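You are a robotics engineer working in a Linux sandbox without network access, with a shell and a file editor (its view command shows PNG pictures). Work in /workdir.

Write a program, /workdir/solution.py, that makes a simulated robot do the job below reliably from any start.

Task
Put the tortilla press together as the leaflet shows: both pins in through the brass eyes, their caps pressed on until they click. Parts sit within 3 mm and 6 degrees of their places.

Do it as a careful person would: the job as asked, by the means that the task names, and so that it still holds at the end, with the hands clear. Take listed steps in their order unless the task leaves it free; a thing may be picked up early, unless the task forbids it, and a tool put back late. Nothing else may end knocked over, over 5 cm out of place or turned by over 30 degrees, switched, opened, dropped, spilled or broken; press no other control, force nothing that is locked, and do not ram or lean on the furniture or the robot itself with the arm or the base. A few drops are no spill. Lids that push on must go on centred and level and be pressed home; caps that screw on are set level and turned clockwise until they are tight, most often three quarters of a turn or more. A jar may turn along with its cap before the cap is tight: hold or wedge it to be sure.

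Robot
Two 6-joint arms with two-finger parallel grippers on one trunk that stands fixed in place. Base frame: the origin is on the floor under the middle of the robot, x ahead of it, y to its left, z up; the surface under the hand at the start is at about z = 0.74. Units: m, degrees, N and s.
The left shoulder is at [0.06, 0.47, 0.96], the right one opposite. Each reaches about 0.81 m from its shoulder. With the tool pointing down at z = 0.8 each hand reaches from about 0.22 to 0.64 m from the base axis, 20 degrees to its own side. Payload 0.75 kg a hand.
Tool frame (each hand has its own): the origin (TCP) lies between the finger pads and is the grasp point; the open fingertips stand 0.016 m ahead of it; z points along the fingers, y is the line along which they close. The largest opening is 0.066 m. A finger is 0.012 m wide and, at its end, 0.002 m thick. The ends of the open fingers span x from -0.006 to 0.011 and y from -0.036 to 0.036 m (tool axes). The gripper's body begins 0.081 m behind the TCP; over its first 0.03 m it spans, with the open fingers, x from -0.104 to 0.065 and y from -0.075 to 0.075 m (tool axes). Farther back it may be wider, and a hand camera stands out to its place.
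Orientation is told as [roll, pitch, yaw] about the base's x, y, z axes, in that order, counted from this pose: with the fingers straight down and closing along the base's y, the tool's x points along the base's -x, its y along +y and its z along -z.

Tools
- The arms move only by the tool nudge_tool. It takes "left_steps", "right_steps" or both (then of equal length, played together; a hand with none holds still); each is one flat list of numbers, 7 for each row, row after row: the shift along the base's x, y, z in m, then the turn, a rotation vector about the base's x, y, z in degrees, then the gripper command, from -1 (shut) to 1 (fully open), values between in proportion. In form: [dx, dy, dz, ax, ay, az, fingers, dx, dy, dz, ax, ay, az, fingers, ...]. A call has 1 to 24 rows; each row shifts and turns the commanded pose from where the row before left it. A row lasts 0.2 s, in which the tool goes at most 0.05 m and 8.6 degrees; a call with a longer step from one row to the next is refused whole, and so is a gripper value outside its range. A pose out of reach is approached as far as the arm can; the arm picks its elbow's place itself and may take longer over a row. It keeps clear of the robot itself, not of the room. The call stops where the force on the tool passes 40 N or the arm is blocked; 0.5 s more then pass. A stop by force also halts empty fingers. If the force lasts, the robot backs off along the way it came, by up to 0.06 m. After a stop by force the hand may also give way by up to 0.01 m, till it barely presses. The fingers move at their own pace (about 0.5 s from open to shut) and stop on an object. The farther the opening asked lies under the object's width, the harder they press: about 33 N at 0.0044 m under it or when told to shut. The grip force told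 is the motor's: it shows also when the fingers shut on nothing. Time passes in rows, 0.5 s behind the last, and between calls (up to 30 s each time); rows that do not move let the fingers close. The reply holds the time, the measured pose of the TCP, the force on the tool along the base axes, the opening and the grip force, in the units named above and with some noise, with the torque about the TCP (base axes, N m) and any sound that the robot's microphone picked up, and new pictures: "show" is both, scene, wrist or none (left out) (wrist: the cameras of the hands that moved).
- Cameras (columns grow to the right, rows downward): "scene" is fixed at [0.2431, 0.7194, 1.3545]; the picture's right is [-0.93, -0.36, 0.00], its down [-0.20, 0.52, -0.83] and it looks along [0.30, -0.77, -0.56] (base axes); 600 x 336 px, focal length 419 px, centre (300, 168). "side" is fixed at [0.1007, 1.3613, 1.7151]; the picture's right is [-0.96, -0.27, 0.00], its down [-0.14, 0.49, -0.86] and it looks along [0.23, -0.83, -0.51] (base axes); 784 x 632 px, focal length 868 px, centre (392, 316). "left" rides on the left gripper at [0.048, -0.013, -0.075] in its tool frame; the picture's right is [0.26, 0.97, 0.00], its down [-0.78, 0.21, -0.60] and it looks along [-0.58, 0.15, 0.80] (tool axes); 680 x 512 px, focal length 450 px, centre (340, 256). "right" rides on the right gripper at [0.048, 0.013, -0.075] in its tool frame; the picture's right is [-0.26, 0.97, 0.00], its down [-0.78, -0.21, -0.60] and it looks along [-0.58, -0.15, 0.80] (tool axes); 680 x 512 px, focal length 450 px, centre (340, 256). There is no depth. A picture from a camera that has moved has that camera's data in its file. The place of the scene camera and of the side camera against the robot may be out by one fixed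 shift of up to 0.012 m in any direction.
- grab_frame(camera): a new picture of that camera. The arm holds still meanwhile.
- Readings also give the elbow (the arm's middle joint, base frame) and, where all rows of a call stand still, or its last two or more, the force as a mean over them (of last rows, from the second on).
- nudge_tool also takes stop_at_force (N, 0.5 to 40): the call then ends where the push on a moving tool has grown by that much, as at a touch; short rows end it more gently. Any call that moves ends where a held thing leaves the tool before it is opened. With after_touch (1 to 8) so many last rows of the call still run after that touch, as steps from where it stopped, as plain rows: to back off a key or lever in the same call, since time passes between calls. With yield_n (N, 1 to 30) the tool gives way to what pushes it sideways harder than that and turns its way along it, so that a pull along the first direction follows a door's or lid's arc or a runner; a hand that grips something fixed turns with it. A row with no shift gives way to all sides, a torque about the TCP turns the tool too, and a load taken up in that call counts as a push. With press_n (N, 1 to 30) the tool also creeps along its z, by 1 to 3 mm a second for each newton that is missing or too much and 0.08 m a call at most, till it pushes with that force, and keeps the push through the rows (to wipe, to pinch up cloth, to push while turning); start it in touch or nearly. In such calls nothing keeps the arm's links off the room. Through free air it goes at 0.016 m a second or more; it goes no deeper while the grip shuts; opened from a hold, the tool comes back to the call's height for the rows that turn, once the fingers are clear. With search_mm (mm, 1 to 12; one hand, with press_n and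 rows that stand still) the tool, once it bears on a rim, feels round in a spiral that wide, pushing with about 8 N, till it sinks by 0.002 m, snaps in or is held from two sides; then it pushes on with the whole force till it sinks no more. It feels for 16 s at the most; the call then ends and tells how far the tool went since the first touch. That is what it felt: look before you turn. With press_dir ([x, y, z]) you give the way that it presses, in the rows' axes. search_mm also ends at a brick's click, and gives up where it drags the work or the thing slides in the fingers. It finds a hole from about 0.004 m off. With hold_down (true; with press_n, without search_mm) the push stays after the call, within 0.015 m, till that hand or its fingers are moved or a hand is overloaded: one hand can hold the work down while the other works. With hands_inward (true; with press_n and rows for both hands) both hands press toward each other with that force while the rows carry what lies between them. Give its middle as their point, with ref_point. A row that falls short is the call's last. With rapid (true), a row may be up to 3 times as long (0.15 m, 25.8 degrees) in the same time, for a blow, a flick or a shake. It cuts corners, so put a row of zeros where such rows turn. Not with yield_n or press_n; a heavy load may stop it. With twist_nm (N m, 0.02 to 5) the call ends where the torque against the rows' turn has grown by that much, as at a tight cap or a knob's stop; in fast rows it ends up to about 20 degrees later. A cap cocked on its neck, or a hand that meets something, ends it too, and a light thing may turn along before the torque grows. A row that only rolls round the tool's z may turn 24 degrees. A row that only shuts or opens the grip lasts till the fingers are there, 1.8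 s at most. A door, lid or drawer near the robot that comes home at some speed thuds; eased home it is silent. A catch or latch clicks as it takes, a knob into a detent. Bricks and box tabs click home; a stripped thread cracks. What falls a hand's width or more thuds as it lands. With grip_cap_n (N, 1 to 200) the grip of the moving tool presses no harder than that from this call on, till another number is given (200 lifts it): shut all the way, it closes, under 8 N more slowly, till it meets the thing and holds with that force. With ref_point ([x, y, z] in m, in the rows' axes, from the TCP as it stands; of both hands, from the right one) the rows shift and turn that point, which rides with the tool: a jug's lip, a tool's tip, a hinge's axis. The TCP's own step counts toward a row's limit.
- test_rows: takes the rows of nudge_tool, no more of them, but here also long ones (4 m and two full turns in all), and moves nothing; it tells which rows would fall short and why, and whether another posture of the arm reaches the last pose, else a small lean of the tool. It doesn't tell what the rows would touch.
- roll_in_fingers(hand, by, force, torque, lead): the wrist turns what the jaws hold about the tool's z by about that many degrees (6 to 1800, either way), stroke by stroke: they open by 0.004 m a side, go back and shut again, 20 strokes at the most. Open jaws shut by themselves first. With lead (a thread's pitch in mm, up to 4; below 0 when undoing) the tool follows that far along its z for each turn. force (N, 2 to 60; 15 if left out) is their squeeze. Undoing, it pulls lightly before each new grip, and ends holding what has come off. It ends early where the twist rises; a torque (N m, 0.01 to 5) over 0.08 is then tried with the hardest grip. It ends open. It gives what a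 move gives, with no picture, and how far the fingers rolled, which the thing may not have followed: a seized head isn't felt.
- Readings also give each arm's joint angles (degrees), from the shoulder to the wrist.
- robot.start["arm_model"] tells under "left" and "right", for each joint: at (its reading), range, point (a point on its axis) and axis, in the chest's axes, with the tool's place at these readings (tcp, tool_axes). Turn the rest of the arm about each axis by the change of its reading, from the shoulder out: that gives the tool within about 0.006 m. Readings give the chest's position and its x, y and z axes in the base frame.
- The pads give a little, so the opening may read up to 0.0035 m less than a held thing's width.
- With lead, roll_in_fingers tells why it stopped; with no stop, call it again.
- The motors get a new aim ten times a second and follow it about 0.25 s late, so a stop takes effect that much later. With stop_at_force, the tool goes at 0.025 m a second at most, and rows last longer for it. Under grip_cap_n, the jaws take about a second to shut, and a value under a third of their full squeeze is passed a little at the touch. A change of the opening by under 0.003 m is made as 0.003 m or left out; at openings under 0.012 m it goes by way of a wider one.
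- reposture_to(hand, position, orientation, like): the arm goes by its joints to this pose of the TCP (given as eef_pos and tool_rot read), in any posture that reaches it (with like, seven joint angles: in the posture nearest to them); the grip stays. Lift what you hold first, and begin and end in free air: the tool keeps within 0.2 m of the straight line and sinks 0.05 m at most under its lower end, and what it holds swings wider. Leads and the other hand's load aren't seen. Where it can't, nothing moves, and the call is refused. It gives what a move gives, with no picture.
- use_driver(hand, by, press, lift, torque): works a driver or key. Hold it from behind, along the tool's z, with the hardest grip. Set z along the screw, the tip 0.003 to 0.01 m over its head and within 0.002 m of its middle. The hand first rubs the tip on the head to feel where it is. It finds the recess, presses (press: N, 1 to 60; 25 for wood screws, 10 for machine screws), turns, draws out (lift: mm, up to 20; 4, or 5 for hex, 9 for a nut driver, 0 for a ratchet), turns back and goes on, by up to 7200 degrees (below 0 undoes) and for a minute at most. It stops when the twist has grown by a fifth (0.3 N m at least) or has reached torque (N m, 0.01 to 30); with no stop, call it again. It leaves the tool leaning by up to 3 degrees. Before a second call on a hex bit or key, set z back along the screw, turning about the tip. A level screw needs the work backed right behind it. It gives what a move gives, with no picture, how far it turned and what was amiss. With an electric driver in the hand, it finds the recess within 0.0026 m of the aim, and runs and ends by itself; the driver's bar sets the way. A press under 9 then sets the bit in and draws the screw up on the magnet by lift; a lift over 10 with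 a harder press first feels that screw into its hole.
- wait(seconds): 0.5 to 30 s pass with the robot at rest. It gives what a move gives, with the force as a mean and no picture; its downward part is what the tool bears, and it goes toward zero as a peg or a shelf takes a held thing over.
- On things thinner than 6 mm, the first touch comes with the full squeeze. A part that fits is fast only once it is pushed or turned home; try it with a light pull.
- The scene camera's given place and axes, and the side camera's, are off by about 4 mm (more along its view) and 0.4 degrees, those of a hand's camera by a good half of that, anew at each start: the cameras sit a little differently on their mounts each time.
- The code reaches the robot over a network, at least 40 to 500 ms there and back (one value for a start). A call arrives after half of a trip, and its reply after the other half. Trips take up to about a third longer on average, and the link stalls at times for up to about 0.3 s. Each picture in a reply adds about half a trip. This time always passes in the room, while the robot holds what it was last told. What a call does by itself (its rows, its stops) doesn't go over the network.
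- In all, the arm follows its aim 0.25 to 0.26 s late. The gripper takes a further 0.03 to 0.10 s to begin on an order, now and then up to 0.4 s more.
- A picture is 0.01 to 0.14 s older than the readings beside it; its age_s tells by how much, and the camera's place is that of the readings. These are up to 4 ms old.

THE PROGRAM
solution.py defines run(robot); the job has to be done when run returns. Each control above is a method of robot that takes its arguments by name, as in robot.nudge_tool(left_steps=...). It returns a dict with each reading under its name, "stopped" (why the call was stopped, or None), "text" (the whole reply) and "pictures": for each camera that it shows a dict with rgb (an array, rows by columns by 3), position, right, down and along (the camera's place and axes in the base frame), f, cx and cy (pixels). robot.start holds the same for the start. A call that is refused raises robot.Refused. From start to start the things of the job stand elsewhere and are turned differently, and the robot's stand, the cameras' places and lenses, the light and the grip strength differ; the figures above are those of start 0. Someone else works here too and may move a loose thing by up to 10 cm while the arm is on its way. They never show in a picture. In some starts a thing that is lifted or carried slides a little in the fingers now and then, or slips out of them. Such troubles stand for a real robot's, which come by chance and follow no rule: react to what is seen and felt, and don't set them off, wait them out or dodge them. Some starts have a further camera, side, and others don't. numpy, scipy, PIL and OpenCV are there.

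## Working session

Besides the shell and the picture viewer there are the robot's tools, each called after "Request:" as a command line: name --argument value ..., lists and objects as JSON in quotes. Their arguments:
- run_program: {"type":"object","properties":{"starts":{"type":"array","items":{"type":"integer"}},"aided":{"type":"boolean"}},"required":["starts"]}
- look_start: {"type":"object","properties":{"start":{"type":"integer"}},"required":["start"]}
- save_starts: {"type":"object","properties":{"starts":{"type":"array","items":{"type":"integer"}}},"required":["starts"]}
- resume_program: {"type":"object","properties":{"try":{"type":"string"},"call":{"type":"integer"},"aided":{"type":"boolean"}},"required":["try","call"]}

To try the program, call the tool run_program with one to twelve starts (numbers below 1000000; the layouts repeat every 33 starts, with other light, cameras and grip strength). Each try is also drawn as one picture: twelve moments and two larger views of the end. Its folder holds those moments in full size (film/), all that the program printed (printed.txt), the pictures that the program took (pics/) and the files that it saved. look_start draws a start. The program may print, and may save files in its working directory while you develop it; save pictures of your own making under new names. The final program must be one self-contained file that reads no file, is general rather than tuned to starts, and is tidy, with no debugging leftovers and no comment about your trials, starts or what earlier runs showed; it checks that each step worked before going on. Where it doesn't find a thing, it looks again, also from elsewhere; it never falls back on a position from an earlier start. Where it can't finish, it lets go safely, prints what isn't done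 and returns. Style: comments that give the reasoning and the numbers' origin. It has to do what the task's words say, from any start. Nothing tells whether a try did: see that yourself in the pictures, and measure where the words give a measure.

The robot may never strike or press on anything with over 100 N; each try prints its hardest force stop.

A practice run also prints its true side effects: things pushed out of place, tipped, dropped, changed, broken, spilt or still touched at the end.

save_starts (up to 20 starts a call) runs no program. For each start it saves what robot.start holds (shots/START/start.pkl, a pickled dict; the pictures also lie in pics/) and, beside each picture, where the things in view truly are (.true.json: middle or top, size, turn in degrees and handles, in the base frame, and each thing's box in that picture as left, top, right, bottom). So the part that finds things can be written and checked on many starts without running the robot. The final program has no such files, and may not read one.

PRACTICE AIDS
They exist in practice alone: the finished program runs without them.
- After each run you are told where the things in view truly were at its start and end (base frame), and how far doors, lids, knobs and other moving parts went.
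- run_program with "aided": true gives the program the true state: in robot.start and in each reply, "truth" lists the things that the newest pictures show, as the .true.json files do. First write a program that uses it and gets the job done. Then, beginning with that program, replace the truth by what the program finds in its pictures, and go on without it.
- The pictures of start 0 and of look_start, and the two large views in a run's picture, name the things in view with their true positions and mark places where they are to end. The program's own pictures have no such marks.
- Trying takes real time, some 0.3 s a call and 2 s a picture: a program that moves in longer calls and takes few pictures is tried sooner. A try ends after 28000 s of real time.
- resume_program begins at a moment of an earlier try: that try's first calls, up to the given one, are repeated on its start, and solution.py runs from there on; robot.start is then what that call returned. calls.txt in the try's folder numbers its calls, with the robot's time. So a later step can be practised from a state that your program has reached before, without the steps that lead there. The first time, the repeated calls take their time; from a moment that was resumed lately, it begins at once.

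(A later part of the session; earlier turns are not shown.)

View /workdir/tmp/m1.png

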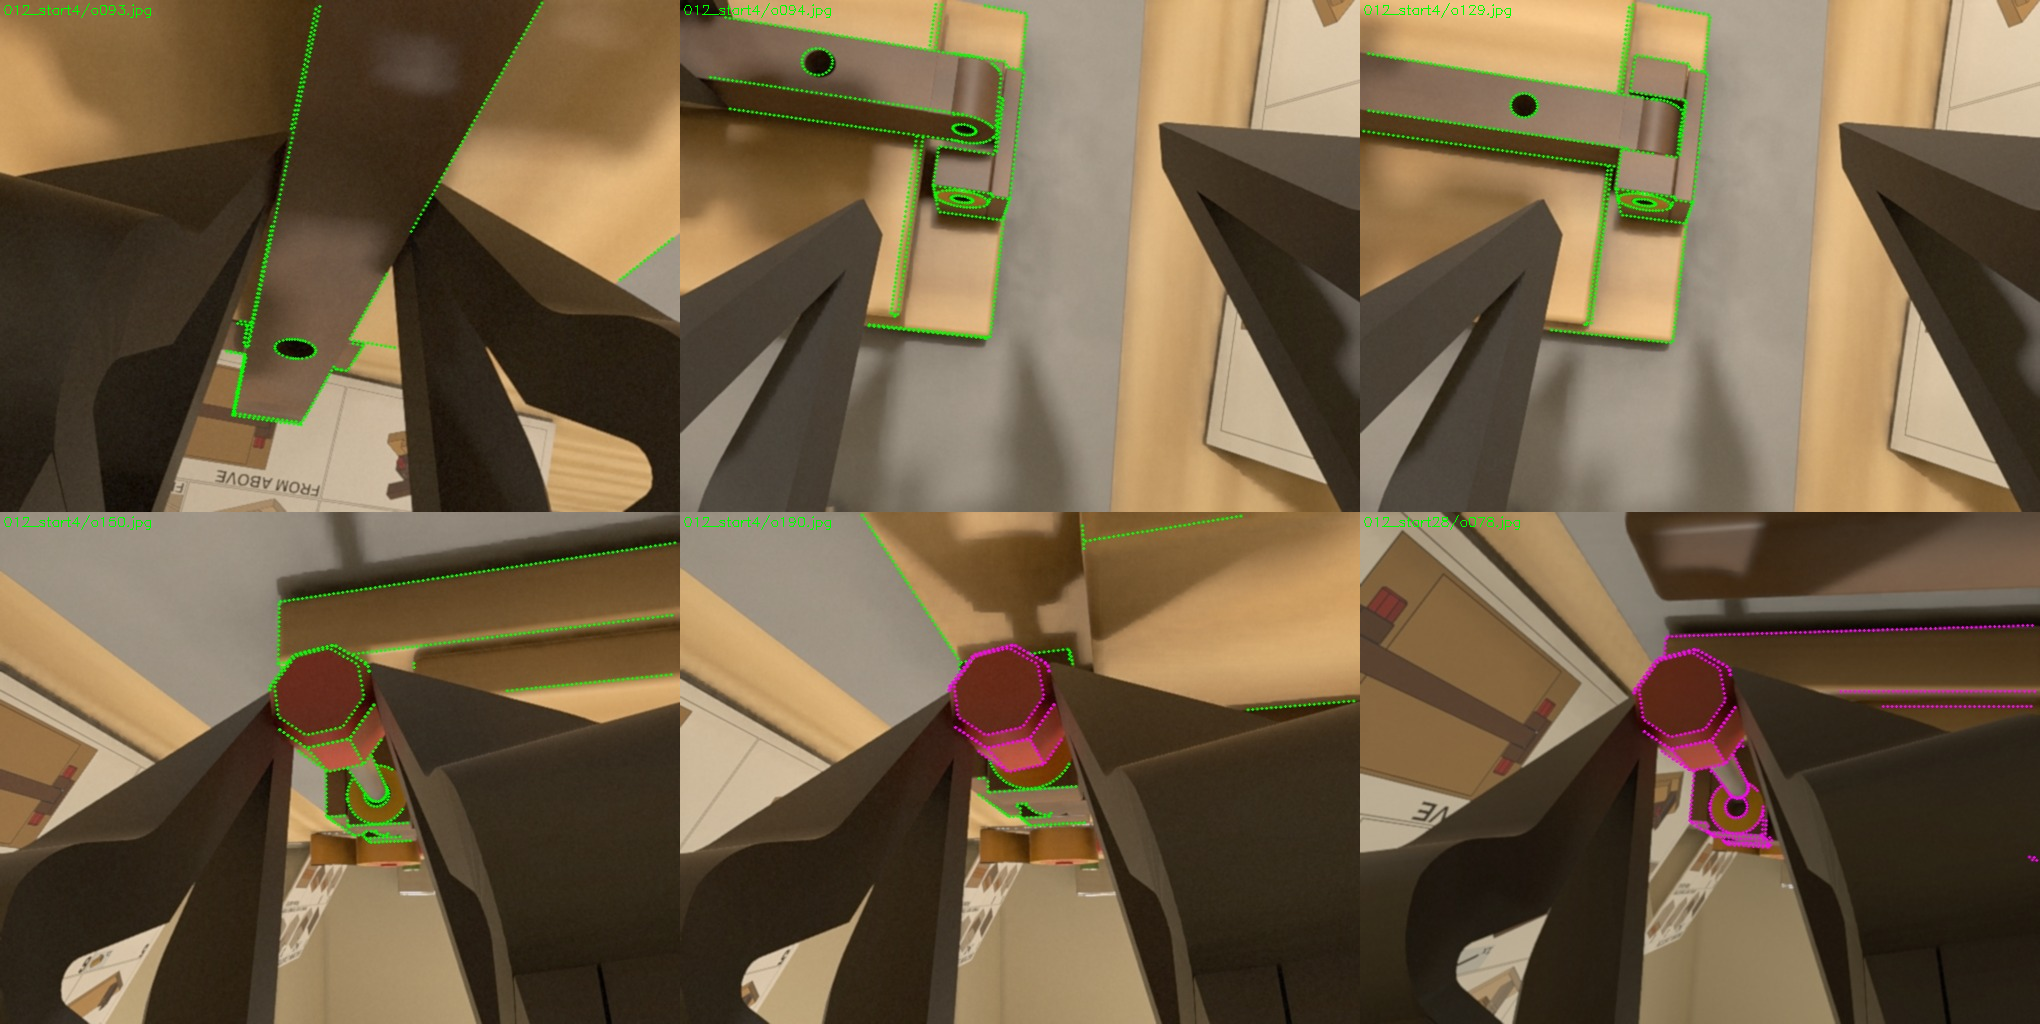

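```bash
cd /workdir && ls && ls src dev && wc -l src/*.py dev/*.py && cat src/10_geom.py src/20_models.py
```

```text
dev
mont.py
pics
runs
shots
solution.py
src
start0
tmp
dev:
build.py
cal2.py
cal3.py
cal_arm.py
cal_base.py
cal_parts.py
colplot.py
colstat.py
crop.py
geo0.py
grip_view.py
k0.py
lib.py
models_p.py
plot.py
t_find.py
t_plan.py
t_small.py
top.py
tr
trace.py
x_1.py
x_servo.py
x_stiff.py
x_survey.py

src:
10_geom.py
20_models.py
30_vision.py
40_world.py
50_arm.py
60_plan.py
65_grasp.py
70_rig.py
80_job.py
   232 src/10_geom.py
    78 src/20_models.py
   283 src/30_vision.py
   334 src/40_world.py
   114 src/50_arm.py
    97 src/60_plan.py
   235 src/65_grasp.py
   122 src/70_rig.py
   236 src/80_job.py
     5 dev/build.py
    54 dev/cal2.py
    47 dev/cal3.py
    35 dev/cal_arm.py
    18 dev/cal_base.py
    37 dev/cal_parts.py
    13 dev/colplot.py
    19 dev/colstat.py
    14 dev/crop.py
   117 dev/geo0.py
    21 dev/grip_view.py
    73 dev/k0.py
    58 dev/lib.py
    45 dev/models_p.py
    15 dev/plot.py
    20 dev/t_find.py
    38 dev/t_plan.py
    24 dev/t_small.py
    16 dev/top.py
    73 dev/trace.py
     6 dev/x_1.py
    34 dev/x_servo.py
    25 dev/x_stiff.py
    27 dev/x_survey.py
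  2565 total
"""Puts the tortilla press together in the leaflet's order: top plate, hinge pin, its cap, wear
block, lever, lever pin, its cap.

The arms' readings are degrees off, and the fits have about a millimetre of play. So the edges of
small models of the parts are fitted to the pictures, and one Kalman filter learns from these fits
both where the parts are and how each arm errs. Every placing is aimed with the held part and its
seat in the same picture, and is looked at again afterwards.

Lengths are in mm and angles in degrees; only the calls to the robot use metres. A pose is a 4 x 4
matrix. A twist is a shift followed by a rotation vector.
"""
import copy
import functools
import itertools

import cv2
import numpy as np
from scipy.spatial.transform import Rotation

# ---------------------------------------------------------------------------------- geometry

RAD = np.pi / 180
X, Y, Z = np.eye(3)


def unit(v):
    v = np.asarray(v, float)
    return v / np.maximum(np.linalg.norm(v, axis=-1, keepdims=True), 1e-12)


def length(v):
    return np.linalg.norm(v, axis=-1)


def wrap(angle):
    return (angle + 180) % 360 - 180


def angle_between(a, b):
    return np.arccos(np.clip((unit(a) * unit(b)).sum(-1), -1, 1)) / RAD


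def grid(*axes):
    """Every combination of the given values, one to a row."""
    return np.stack(np.meshgrid(*axes, indexing="ij"), -1).reshape(-1, len(axes))


def pose(rotation, position=(0, 0, 0)):
    """Like the next five functions, this works on stacks as well."""
    rotation, position = np.asarray(rotation), np.asarray(position)
    T = np.zeros(np.broadcast_shapes(rotation.shape[:-2], position.shape[:-1]) + (4, 4))
    T[..., :3, :3], T[..., :3, 3], T[..., 3, 3] = rotation, position, 1
    return T


def shift(x=0.0, y=0.0, z=0.0):
    return pose(np.eye(3), np.stack(np.broadcast_arrays(x, y, z), -1))


def turn(axis, angle):
    """The pose that turns about the axis 'x', 'y' or 'z'."""
    i, j = {"x": (1, 2), "y": (2, 0), "z": (0, 1)}[axis]
    angle = np.asarray(angle) * RAD
    T = np.zeros(angle.shape + (4, 4)) + np.eye(4)
    T[..., i, i] = T[..., j, j] = np.cos(angle)
    T[..., j, i], T[..., i, j] = np.sin(angle), -np.sin(angle)
    return T


def inverse(T):
    back = T[..., :3, :3].swapaxes(-1, -2)
    return pose(back, -(back @ T[..., :3, 3:])[..., 0])


def apply(T, points):
    points = np.asarray(points, float)
    return points @ T[..., :3, :3].swapaxes(-1, -2) + (T[..., None, :3, 3] if points.ndim > 1 else T[..., :3, 3])


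def yaw_of(T):
    return np.arctan2(T[..., 1, 0], T[..., 0, 0]) / RAD


def twist_pose(twist, about=(0, 0, 0)):
    """The pose that turns by the twist about the given point and then shifts."""
    twist = np.asarray(twist, float)
    R = cv2.Rodrigues(twist[3:] * RAD)[0]
    return pose(R, twist[:3] + about - R @ about)


def twist_of(T):
    return np.r_[T[:3, 3], Rotation.from_matrix(T[:3, :3]).as_rotvec() / RAD]


def difference(A, B):
    """The shift and the turn, in the outer axes, that take pose B to pose A."""
    return np.r_[A[:3, 3] - B[:3, 3], twist_of(A @ inverse(B))[3:]]


def between(A, B, share):
    return twist_pose(difference(B, A) * share, A[:3, 3]) @ A


def aligned(T, own, wanted, about=(0, 0, 0)):
    """T after the least turn about its point `about` that lays its direction `own` along `wanted`."""
    now = T[:3, :3] @ own
    return twist_pose(np.r_[0, 0, 0, unit(np.cross(now, wanted)) * angle_between(now, wanted)], apply(T, about)) @ T


def adjoint(T):
    """Takes a twist told in the frame T to the same motion told in the outer frame."""
    x, y, z = T[:3, 3] * RAD
    A = np.zeros((6, 6))
    A[:3, :3] = A[3:, 3:] = T[:3, :3]
    A[:3, 3:] = np.array([[0, -z, y], [z, 0, -x], [-y, x, 0]]) @ T[:3, :3]
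    return A


WOOD, WALNUT, RED, BRASS, STEEL, GREY, PAPER, HOLE, ROBOT, UNKNOWN = range(10)


class Solid:
    """A convex body of one colour between two parallel rings of corners; a mark is only painted on.

    Each row of `edges` holds a piece's two ends, the normals of the two faces that meet there, the
    radius it is rounded with, and whether it only stands for a smooth surface.
    """

    def __init__(self, colour, a, b, bevel=0.0, mark=False):
        self.a, self.b = a, b = np.array(a, float), np.array(b, float)
        self.colour, self.bevel, self.mark = colour, bevel, mark
        self.centre = (a + b).mean(0) / 2
        self.radius = length(np.vstack([a, b]) - self.centre).max()
        sides = unit(np.cross(np.roll(a, -1, 0) - a, b - a))
        sides *= np.sign(((a - self.centre) * sides).sum(1))[:, None]
        axis = unit(np.cross(a[1] - a[0], a[2] - a[0]))
        axis *= np.sign(axis @ (b[0] - a[0]))
        self.normals = np.vstack([sides, -axis, axis])
        self.offsets = np.r_[(sides * a).sum(1), -axis @ a[0], axis @ b[0]]

    def edges(self):
        a, b, sides, axis = self.a, self.b, self.normals[:-2], self.normals[-1]
        rows = []
        for i in range(len(a)):
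            lines = [(b[i - 1], b[i], axis if self.mark else sides[i - 1], axis, False)]
            if not self.mark:
                lines += [(a[i - 1], a[i], sides[i - 1], -axis, False),
                          (a[i], b[i], sides[i], sides[i - 1], len(a) > 8)]
            for p, q, n1, n2, smooth in lines:
                ends = np.linspace(p, q, int(length(q - p) / max(10, self.radius / 12)) + 2)
                rows += [[*u, *v, *n1, *n2, self.bevel, smooth] for u, v in zip(ends, ends[1:])]
        return np.array(rows)

    def skin(self):
        """Points over the surface, nearer together than the thinnest part is wide."""
        def spaced(p, q):
            return np.linspace(p, q, int(length(q - p).max() / 16) + 2)
        if len(self.a) > 4:
            ends = [ring[::len(ring) // 8] for ring in (self.a, self.b)]
            return spaced(*ends).reshape(-1, 3)
        rails = spaced(self.a, self.b).swapaxes(0, 1)
        cloud = spaced(spaced(rails[0], rails[1]), spaced(rails[3], rails[2]))
        outer = np.ones(cloud.shape[:3], bool)
        outer[1:-1, 1:-1, 1:-1] = False
        return cloud[outer]


def box(colour, xs, ys, zs, bevel=0.0, top=None):
    """A box from its three spans; `top` gives other x and y spans for its second end."""
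    def ring(x, y, z):
        return [(x[0], y[0], z), (x[1], y[0], z), (x[1], y[1], z), (x[0], y[1], z)]
    return Solid(colour, ring(xs, ys, zs[0]), ring(*(top or (xs, ys)), zs[1]), bevel)


def rod(colour, axis, span, radius, at=(0, 0), sides=24, end_radius=None, mark=False):
    """A cylinder or cone along an axis. With eight sides the radius is that of the flats."""
    angles = (np.arange(sides) + 0.5) * 2 * np.pi / sides
    outward = np.c_[np.cos(angles), np.sin(angles)] / np.cos(np.pi / sides) ** (1 if sides == 8 else 0.6)
    rings = [np.insert(at + r * outward, "xyz".index(axis), end, 1)
             for r, end in zip((radius, end_radius or radius), span)]
    return Solid(colour, *rings, mark=mark)


def hole(axis, level, facing, radius, at=(0, 0)):
    """The mouth of a hole, as a dark disc on a face."""
    return rod(HOLE, axis, (level, level + 0.02 * facing), radius, at, mark=True)


def skin_of(solids):
    return np.vstack([solid.skin for solid in solids if not solid.mark])


def gap(points, bodies, limit=40.0):
    """The least distance, up to the limit, from each set of points to bodies given as (solids, pose)."""
    flat = points.reshape(-1, 3).astype(np.float32)
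    squares = (flat * flat).sum(1)
    least = np.full(len(flat), limit, np.float32)
    for solids, T in bodies:
        for solid in solids:
            if not solid.mark:
                centre = apply(T, solid.centre).astype(np.float32)
                near = np.nonzero(squares - flat @ (2 * centre) < (solid.radius + limit) ** 2 - centre @ centre)[0]
                normals = (solid.normals @ T[:3, :3].T).astype(np.float32)
                beyond = normals @ flat[near].T - (solid.offsets + normals @ T[:3, 3]).astype(np.float32)[:, None]
                least[near] = np.minimum(least[near], beyond.max(0))
    return least.reshape(points.shape[:-1]).min(-1, initial=limit)


def cast(bodies, rays):
    """Distance, colour and normal of what each ray from the origin meets first."""
    distance = np.full(len(rays), np.inf)
    colour = np.full(len(rays), UNKNOWN)
    normal = np.zeros((len(rays), 3))
    for solids, T in bodies:
        eye, local = inverse(T)[:3, 3], rays @ T[:3, :3]
        for solid in solids:
            to = solid.centre - eye
            near = np.nonzero(to @ to - np.maximum(local @ to, 0) ** 2 < solid.radius ** 2)[0]
            if not len(near):
                continue
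            slope = solid.normals @ local[near].T + 1e-12
            crossing = (solid.offsets - solid.normals @ eye)[:, None] / slope
            entries = np.where(slope < 0, crossing, -np.inf)
            entry = entries.max(0)
            hit = (entry > 0) & (entry < np.where(slope > 0, crossing, np.inf).min(0)) & (entry < distance[near])
            distance[near[hit]], colour[near[hit]] = entry[hit], solid.colour
            normal[near[hit]] = solid.normals[entries[:, hit].argmax(0)] @ T[:3, :3].T
    return distance, colour, normal


# ------------------------------------------------------------------------------------ models
# The sizes are the kit's and the robot's own, measured on close pictures.

TABLE, BOARD = 740.0, 752.0
HINGE = shift(0, 104, 52)             # the two bores in the base's frame; the brass eyes are at +x
FULCRUM = shift(0, -100, 93.2)
PLATE_SEAT = HINGE @ shift(z=-28)
SOCKET = shift(0, -53.5, 40)          # the peg hole in the top plate's frame
CHEEK = 31.0                          # a fork's outer faces, from its middle
TIP = -84.0                           # a pin's tip, from the middle of its head


def fork(bore, half, wall, wall_top):
    y, z = at = bore[1:3, 3]
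    return [box(WALNUT, (13, CHEEK), (y - half, y + half), (24, z + half), 1),
            box(WALNUT, (-CHEEK, -13), (y - half, y + half), (24, z + half), 1),
            box(WALNUT, (-CHEEK, CHEEK), wall, (24, wall_top), 1),
            rod(BRASS, "x", (CHEEK, CHEEK + 0.3), 11.6, at, mark=True), hole("x", CHEEK + 0.3, 1, 4.8, at),
            hole("x", 13, -1, 4.6, at), hole("x", -13, 1, 4.6, at), hole("x", -CHEEK, -1, 4.6, at)]


MODELS = {
    # The board carries a ring for the block and a rest for each pin.
    "board": [box(GREY, (-340, 340), (-165, 165), (0, 12), 2), rod(GREY, "z", (12, 24), 12, (230, 115)),
              box(GREY, (233, 241), (18, 42), (12, 18)), box(GREY, (233, 241), (-57, -33), (12, 18))],
    "leaflet": [box(PAPER, (-211, 211), (-95.5, -94), (0, 268), top=((-211, 211), (51.5, 53)))],
    "base": [box(WOOD, (-90, 90), (-125, 125), (2, 24), 2), *fork(HINGE, 12, (116.3, 124.5), 60),
             *fork(FULCRUM, 13, (-122, -113.5), 101.4), box(WALNUT, (-13, 13), (-113, -87), (24, 80.2), 1)],
    # The top plate's origin lies under its bore, the lever's in its bore.
    "plate": [box(WOOD, (-85, 85), (-188, -19), (0, 16), 2), box(WALNUT, (-12, 12), (-178, 0), (16, 40), 1.2),
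              rod(WALNUT, "x", (-12, 12), 11.8, (0, 28)), hole("x", 12, 1, 4.5, (0, 28)),
              hole("x", -12, -1, 4.5, (0, 28)), hole("z", 40, 1, 5.2, SOCKET[:2, 3])],
    "lever": [box(WALNUT, (-12, 12), (7.5, 250), (-13, 13), 3.2), rod(WALNUT, "x", (-12, 12), 12.9),
              hole("x", 12, 1, 4.7), hole("x", -12, -1, 4.7)],
    "block": [box(BRASS, (-12, 12), (-20, 20), (0, 16), 1.6), rod(BRASS, "z", (-12, 0), 4.8)],
    "pin": [rod(RED, "x", (-10, 8), 10, sides=8), rod(RED, "x", (8, 10), 10, sides=8, end_radius=8.3),
            rod(STEEL, "x", (-10, TIP + 2.5), 4), rod(STEEL, "x", (TIP + 2.5, TIP), 4, end_radius=2.5)],
    "cap": [rod(RED, "x", (-8, 10), 10, sides=8), rod(RED, "x", (-8, -10), 10, sides=8, end_radius=8),
            hole("x", 10, 1, 4.2)],
}

# The ways a thing can lie on a level surface, the commonest first.
RESTS = {
    "board": [shift()], "leaflet": [shift()], "base": [shift()], "plate": [shift()],
    "lever": [shift(z=13), shift(z=12) @ turn("y", 90)],
    "block": [shift(z=12), shift(z=12) @ turn("y", 90), shift(z=20) @ turn("x", 90),
              shift(z=12.4) @ turn("x", 38), shift(z=16) @ turn("x", 180)],
    "pin": [shift(z=10), shift(z=10.9) @ turn("y", -4.8)],
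    "cap": [shift(z=10), shift(z=10) @ turn("y", 90), shift(z=10) @ turn("y", -90)],
}

# Where a thing is gripped: the point, the line along which the fingers close, the width there, and
# how far the gripped faces reach below the point. Long things are taken at their centre of mass.
GRIPS = {
    "base": [(shift(x, y, z), width, 12) for x in (-21, 21) for y, z, width in ((-104.5, 85, 35), (108.2, 52, 32.5))],
    "plate": [(shift(0, -99, 28) @ turn("z", 90), 24, 12)],
    "lever": [(shift(y=y) @ turn("z", 90), 24, 13) for y in (118, 88, 148)],
    "block": [(shift(z=8) @ turn("z", 90), 24, 8), (shift(z=8), 40, 8)],
    "pin": [(turn("x", roll) @ turn("z", 180), 20, 10) for roll in range(0, 180, 45)],
    "cap": [(turn("x", roll), 20, 10) for roll in range(0, 180, 45)],
}

# The hand behind the fingers, with 5 mm to spare.
PALM = [box(ROBOT, (-27, 27), (-80, 80), (-107, -76)), rod(ROBOT, "z", (-220, -107), 38, sides=8),
        box(ROBOT, (-109, -50), (-27, 27), (-145, -83)), box(ROBOT, (-50, -22), (-23, 23), (-140, -105)),
        box(ROBOT, (27, 70), (-31, 31), (-107, -67))]


@functools.lru_cache(maxsize=None)
def fingers(width):
    """Two tapering fingers, which pinch at their tips, and the knuckles behind them."""
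    def span(side, inner, outer):
        return side * (width / 2 + inner), side * (width / 2 + outer)
    return ([box(ROBOT, (-0.45, 9.5), span(side, 0.1, 2), (16.1, -45), top=((-22, 22), span(side, 6, 28.1)))
             for side in (-1, 1)] +
            [box(ROBOT, (-23, 27), span(side, 4, 30), (-81, -45)) for side in (-1, 1)])
```

```bash
cd /workdir && cat src/30_vision.py
```

```text
# ------------------------------------------------------------------------------------ vision

# With r, g, b as logarithms counted from the grey board's, the ranges of brightness r, yellowness
# g - b and redness (r - g) - (g - b) / 3. Shade is yellowish here, and leaves that redness alone.
COLOURS = [
    (WOOD, (-0.7, 1.2), (0.22, 0.85), (0.05, 0.15)), (WALNUT, (-1.6, 0.15), (0.05, 0.9), (0.11, 0.36)),
    (RED, (-1.4, 1.2), (-0.2, 0.7), (0.42, 3.0)), (BRASS, (-1.2, 1.2), (0.72, 4.0), (-0.8, 0.06)),
    (STEEL, (-1.2, 1.2), (-0.1, 0.45), (-0.04, 0.1)), (GREY, (-1.1, 0.3), (-0.05, 0.2), (-0.025, 0.035)),
    (PAPER, (-0.3, 1.2), (0.0, 0.25), (-0.02, 0.05)), (HOLE, (-4.0, -1.0), (-1.0, 3.0), (-1.0, 2.0)),
    (ROBOT, (-4.0, -0.5), (-0.2, 0.5), (-0.08, 0.16)),
    # Where a face mirrors the lamp, it is paler.
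    (RED, (0.35, 1.2), (0.0, 0.3), (0.22, 3.0)), (BRASS, (0.55, 1.2), (0.2, 4.0), (-0.8, -0.04)),
]
COLOUR_SLACK = (0.3, 0.1, 0.04)
BOARD_RGB = np.log([126.0, 119.0, 105.0])


class Picture:
    """One picture, with the measures that fitting needs. Points are told in the camera's frame."""

    def __init__(self, camera, data):
        self.camera = camera
        self.f = data["f"]
        self.middle = np.array([data["cx"], data["cy"]]) - 0.5
        self.rgb = cv2.GaussianBlur(np.asarray(data["rgb"], np.float32), (0, 0), 0.7)
        self.size = np.array(self.rgb.shape[1::-1])
        self.tone = np.log(self.rgb + 20)
        self.logs = np.log(self.rgb + 6)

    def likeness(self):
        """For each colour and pixel, from 0 to 1, whether the pixel could be of that colour."""
        r, g, b = cv2.split(self.logs - self.camera.grey.astype(np.float32))
        measures = r, g - b, (r - g) - (g - b) / 3
        maps = np.zeros((UNKNOWN + 1,) + r.shape, np.float32)
        maps[UNKNOWN] = 1
        for colour, *ranges in COLOURS:
            inside = [np.clip(1 + np.minimum(value - low, high - value) / slack, 0, 1)
                      for value, (low, high), slack in zip(measures, ranges, COLOUR_SLACK)]
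            maps[colour] = np.maximum(maps[colour], np.prod(inside, 0))
        return maps

    def without(self, bodies):
        """A copy in which the colours that these bodies explain say nothing for or against another thing."""
        rest = copy.copy(self)
        rest.likeness = self.likeness.copy()
        for solids, T in bodies:
            for solid in solids:
                corners = apply(T, [*solid.a, *solid.b])
                if solid.colour != GREY and corners[:, 2].min() > 5:
                    hull = cv2.convexHull(self.project(corners).round().astype(np.int32))
                    for colour in (solid.colour, GREY):
                        cv2.fillConvexPoly(rest.likeness[colour], hull, 0.35)
                        cv2.polylines(rest.likeness[colour], [hull], True, 0.35, 4)
        return rest

    def like(self, colour, pixels):
        x, y = (np.clip(pixels[..., i] + 0.5, 0, self.size[i] - 1).astype(np.int32) for i in (0, 1))
        return self.likeness[colour, y, x]

    def project(self, points):
        return self.middle + self.f * points[..., :2] / np.maximum(points[..., 2:], 1.0)

    def rays(self, pixels):
        return unit(np.c_[(pixels - self.middle) / self.f, np.ones(len(pixels))])

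    def holds(self, pixels, margin=3):
        x, y = pixels[..., 0], pixels[..., 1]
        return (x >= margin) & (y >= margin) & (x < self.size[0] - margin) & (y < self.size[1] - margin)


def read(image, pixels):
    """An image's values at a two-dimensional array of fractional pixels."""
    return cv2.remap(image, pixels.astype(np.float32), None, cv2.INTER_LINEAR, borderMode=cv2.BORDER_REPLICATE)


class Outline:
    """Points along those edges of a model that should show in a picture, about 5 px apart."""

    def __init__(self, picture, solids, T, others, spacing=5.0):
        self.picture = picture
        edges = np.vstack([solid.edges for solid in solids])
        eye = inverse(T)[:3, 3]
        view = eye - edges[:, :3]
        front1, front2 = (view * edges[:, 6:9]).sum(1) > 0, (view * edges[:, 9:12]).sum(1) > 0
        start, end = apply(T, edges[:, :3]), apply(T, edges[:, 3:6])
        a, b = picture.project(start), picture.project(end)
        shown = np.where(edges[:, 13] > 0, front1 ^ front2, front1 | front2)
        shown &= (np.minimum(start[:, 2], end[:, 2]) > 15) & (picture.holds(a) | picture.holds(b))
        counts = np.where(shown, np.ceil(length(b - a) / spacing), 0).astype(int)
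        row = np.repeat(np.arange(len(edges)), counts)
        share = (np.arange(len(row)) - (np.cumsum(counts) - counts)[row] + 0.5) / counts[row]
        edges, crease = edges[row], (front1 & front2)[row]
        points = edges[:, :3] + share[:, None] * (edges[:, 3:6] - edges[:, :3])
        along = unit((b - a)[row])
        across = np.c_[-along[:, 1], along[:, 0]]
        seen = apply(T, points)
        pixels = picture.project(seen)

        # What lies on the edge and just beside it tells whether it is hidden, or only a seam.
        sides = np.vstack([pixels + k * across for k in (-1.5, 0, 1.5)])
        distance, colour, normal = (v.reshape(3, len(row), *v.shape[1:])
                                    for v in cast([(solids, T)] + others, picture.rays(sides)))
        alike = colour[0] == colour[2]
        keep = picture.holds(pixels) & (distance[1] > length(seen) - 0.6)
        keep &= ~(alike & (((normal[0] * normal[2]).sum(1) > 0.8) | (colour[0] == UNKNOWN)))
        if solids[0].colour != ROBOT:
            # The robot's model is rough: stay well clear of it.
            robot = [body for body in others if body[0][0].colour == ROBOT]
            around = np.vstack([pixels + 5 * step for step in (across, -across, along, -along)])
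            keep &= cast(robot, picture.rays(around))[0].reshape(4, len(row)).min(0) > length(seen) + 3

        # A rounded edge shows where the line of sight grazes it, or else in the middle of its arc.
        n1, n2, sight = edges[:, 6:9], edges[:, 9:12], eye - points
        grazed = unit(n1 * abs((sight * n2).sum(1))[:, None] + n2 * abs((sight * n1).sum(1))[:, None])
        points = points + edges[:, 12:13] * (np.where(crease[:, None], unit(n1 + n2), grazed) - n1 - n2)
        trust = np.where(crease & (edges[:, 12] > 0.8), 0.15, np.where(alike, 0.4, 1.0))
        if solids[0].colour != GREY:
            # Strong colours bleed into the grey beside them.
            colour[colour == GREY] = UNKNOWN
        self.points, self.across, self.colours = points[keep], across[keep], colour[::2].T[keep]
        self.weights = (trust * length(b - a)[row] / counts[row] / spacing)[keep]

    def motion(self, T):
        """The points' pixels, and how these move with a twist of the model."""
        seen = apply(T, self.points)
        pixels = self.picture.project(seen)
        slopes = (self.picture.f * T[:2, :3] - (pixels - self.picture.middle)[..., None] * T[2, :3])
        slopes /= seen[:, 2, None, None]
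        return pixels, np.concatenate([slopes, np.cross(self.points[:, None], slopes) * RAD], -1)

    def evidence(self, pixels, reach, which=slice(None)):
        """From 0 to 1, how much each place looks like its edge, by the pixels that far to either side."""
        picture, step, colours = self.picture, reach * self.across[which], self.colours[which]
        change = read(picture.tone, pixels - step) - read(picture.tone, pixels + step)
        contrast = np.einsum("ijk,ijk->ij", change, change)
        fitting = (0.15 + 0.85 * picture.like(colours[:, 0], pixels - step)) \
            * (0.15 + 0.85 * picture.like(colours[:, 1], pixels + step))
        # Grain and noise make steps of about a tenth in tone.
        return np.where(picture.holds(pixels, 1), fitting * contrast / (contrast + 0.12 ** 2), 0.3)

    def match(self, pixels, reach):
        """How far across each point the likeliest edge lies, and the evidence for it."""
        offsets = np.arange(-np.ceil(reach) - 1.5, np.ceil(reach) + 1.6, 0.5)
        line = pixels + offsets[:, None, None] * self.across
        along = self.across[:, ::-1] * (1, -1)
        profile = sum(read(self.picture.rgb, line + k * along) for k in (-1.3, 0, 1.3))
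        slope = length(profile[2:] - profile[:-2])
        before, here, after = slope[:-2], slope[1:-1], slope[2:]
        evidence = self.evidence(line[2:-2], 1.8) * ((here >= before) & (here > after))
        best = (evidence * here ** 0.25 * np.exp(-(offsets[2:-2, None] / reach) ** 2)).argmax(0), np.arange(len(pixels))
        bend = np.minimum(before - 2 * here + after, -1e-6)[best]
        return offsets[2:-2][best[0]] + np.clip(0.25 * (before - after)[best] / bend, -0.5, 0.5), evidence[best]

    def scan(self, T, spread):
        """The best few twists on a grid over all that the covariance `spread` lets the picture show."""
        pixels, motion = self.motion(T)
        which = np.searchsorted(np.cumsum(self.weights), (np.arange(80) + 0.5) / 80 * self.weights.sum())
        values, vectors = np.linalg.eigh(spread)
        root = vectors * np.sqrt(np.maximum(values, 0))
        moves = np.einsum("ij,ijk->ik", self.across[which], motion[which]) @ root
        _, sizes, modes = np.linalg.svd(moves / np.sqrt(len(which)), full_matrices=False)
        step = 3.0
        while np.prod(2 * np.round(3 * sizes / step) + 1) > 20000:
            step *= 1.15
        counts = np.round(3 * sizes / step)
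        trials = grid(*(np.arange(-n, n + 1) for n in counts))
        sigmas = trials * step / np.maximum(sizes, 1e-6)
        trials, sigmas = trials[length(sigmas) < 3.8], sigmas[length(sigmas) < 3.8]
        twists = sigmas @ modes @ root.T
        moved = pixels[which] + (twists @ motion[which].reshape(-1, 6).T).reshape(len(twists), -1, 2)
        scores = self.evidence(moved, 0.5 + 0.6 * step, which).mean(1) - 0.004 * length(sigmas) ** 2
        found, least = [], 0.85 * scores.max()
        while len(found) < 3 and scores.max() >= least:
            found.append(twists[scores.argmax()])
            scores[length(trials - trials[scores.argmax()]) < 2.3] = -1
        return found, step


class Fit:
    """The pose in the camera's frame at which a model best matches a picture.

    The prior is the pose T with the covariance `spread` of a twist in the model's own frame; the
    first, coarse search goes over `search` if that is given. The outline's `size` in points tells
    how much of the model is in view, and `quality` how well it matches, from 0 to 1.
    """

    def __init__(self, picture, solids, T, spread, others, search=None):
        self.picture, self.solids, self.prior, self.others = picture, solids, T, others
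        self.firmness = np.linalg.inv(spread + 1e-6 * np.eye(6))
        outline = Outline(picture, solids, T, others)
        self.pose, self.size, self.quality = T, outline.weights.sum(), 0.0
        if self.size < 3:
            return
        self.centre = np.average(outline.points, 0, outline.weights)
        self.extent = 2 + np.average(length(outline.points - self.centre), 0, outline.weights)
        twists, step = outline.scan(T, spread if search is None else search)
        tries = [self.refine(outline, T @ twist_pose(twist), (1.6 * step, step, 3)) for twist in twists]
        T = max(tries, key=lambda found: found[1])[0]
        for reaches in ((4, 3, 2), (2, 1.5)):
            outline = Outline(picture, solids, T, others)
            if outline.weights.sum() < 3:
                return
            T, support, self.information, self.pull = self.refine(outline, T, reaches)
        self.pose, self.size = T, outline.weights.sum()
        self.quality = support * self.agreement()

    def refine(self, outline, T, reaches):
        """Gauss-Newton steps toward the edges found within ever smaller reaches (px)."""
        for reach in reaches:
            pixels, motion = outline.motion(T)
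            rows = np.einsum("ij,ijk->ik", outline.across, motion)
            offsets, evidence = outline.match(pixels, reach)
            done, step = twist_of(inverse(self.prior) @ T), np.zeros(6)
            for scale in (reach, reach / 2, reach / 3):
                # An edge is found to about 0.6 px; one far from the rest counts for less.
                weights = outline.weights * evidence / (1 + ((offsets - rows @ step) / scale) ** 2) / 0.6 ** 2
                information = rows.T @ (rows * weights[:, None])
                pull = rows.T @ (weights * offsets) + information @ done
                step = np.linalg.solve(information + self.firmness, pull) - done
            T = T @ twist_pose(step)
        support = np.average(evidence * np.exp(-((offsets - rows @ step) / 1.6) ** 2), weights=outline.weights)
        return T, support, information, pull

    def agreement(self):
        """How well the colours inside the outline suit the model; a small patch counts for more than its area."""
        picture, main = self.picture, self.solids[0].colour
        corners = picture.project(apply(self.pose, np.vstack([[*s.a, *s.b] for s in self.solids])))
        low, high = np.clip([corners.min(0) - 10, corners.max(0) + 10], 0, picture.size - 1)
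        pixels = grid(*np.linspace(low, high, 44).T)
        rays = picture.rays(pixels)
        distance, colour, _ = cast([(self.solids, self.pose)], rays)
        nearest, beside, _ = cast(self.others, rays)
        shown = distance < nearest
        if not shown.any():
            return 0.0
        weights = np.bincount(colour[shown])[colour[shown]] ** -0.5
        suited = np.average(picture.like(colour[shown], pixels[shown]), weights=weights)
        if main == GREY:
            suited = min(1.0, 1.25 * suited)        # parts that are not yet found cover some of the board
        if main in (RED, BRASS):
            # Where the colour goes on beyond the outline, this is a piece of something else.
            reach = 1 + 2 * np.ceil(3 * 44 / np.maximum(high - low, 20)).astype(int)
            explained = cv2.dilate((shown | (beside == main)).reshape(44, 44).astype(np.uint8), np.ones(reach))
            suited /= 1 + 3 * (picture.like(main, pixels[explained.ravel() == 0]) > 0.9).sum() / shown.sum()
        return suited


@functools.lru_cache(maxsize=None)
def top_view(kind, rest):
    """Points on top of a resting thing, by colour; under UNKNOWN, points on the ground around it."""
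    skin = apply(RESTS[kind][rest], skin_of(MODELS[kind]))
    low, high = skin.min(0)[:2], skin.max(0)[:2]
    eye = np.array([0, 0, 1e5])
    rays = unit(grid(*np.linspace(low + 3, high - 3, 31).T, [0]) - eye)
    distance, colour, _ = cast([(MODELS[kind], shift(*-eye) @ RESTS[kind][rest])], rays)
    groups = {c: eye + rays[colour == c] * distance[colour == c, None] for c in set(colour) - {UNKNOWN, HOLE}}
    groups = {c: np.random.default_rng(0).permutation(points)[:160 if c == GREY else 40] for c, points in groups.items()}
    margin = 7 + 0.02 * (high - low).min()
    rim = np.ones((7, 7), bool)
    rim[1:-1, 1:-1] = False
    return {**groups, UNKNOWN: grid(*np.linspace(low - margin, high + margin, 7).T, [0])[rim.ravel()]}


def rank_by_colour(picture, kind, rest, places, count):
    """Of the places where a thing might rest, the few unlike ones where the picture has its colours."""
    groups, main = top_view(kind, rest), MODELS[kind][0].colour
    seen, scores = inverse(picture.camera.pose) @ places, np.ones(len(places))
    for colour, points in groups.items():
        for part in np.array_split(np.nonzero(scores > 0.2)[0], 1 + len(places) // 5000):
            pixels = picture.project(apply(seen[part], points))
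            like = 1 - 0.8 * picture.like(main, pixels) if colour == UNKNOWN else picture.like(colour, pixels)
            scores[part] *= np.where(picture.holds(pixels), like, 0.5).mean(1)
    corners = apply(places, groups[UNKNOWN][[0, -1]])
    apart = 8 + 0.1 * length(groups[UNKNOWN][0] - groups[UNKNOWN][-1])
    found, least = [], max(0.15, 0.6 * scores.max(initial=0))
    while len(found) < count and scores.max(initial=0) > least:
        best = scores.argmax()
        found.append((scores[best], places[best] @ RESTS[kind][rest]))
        scores[length(corners - corners[best]).max(1) < apart] = 0
    return found
```

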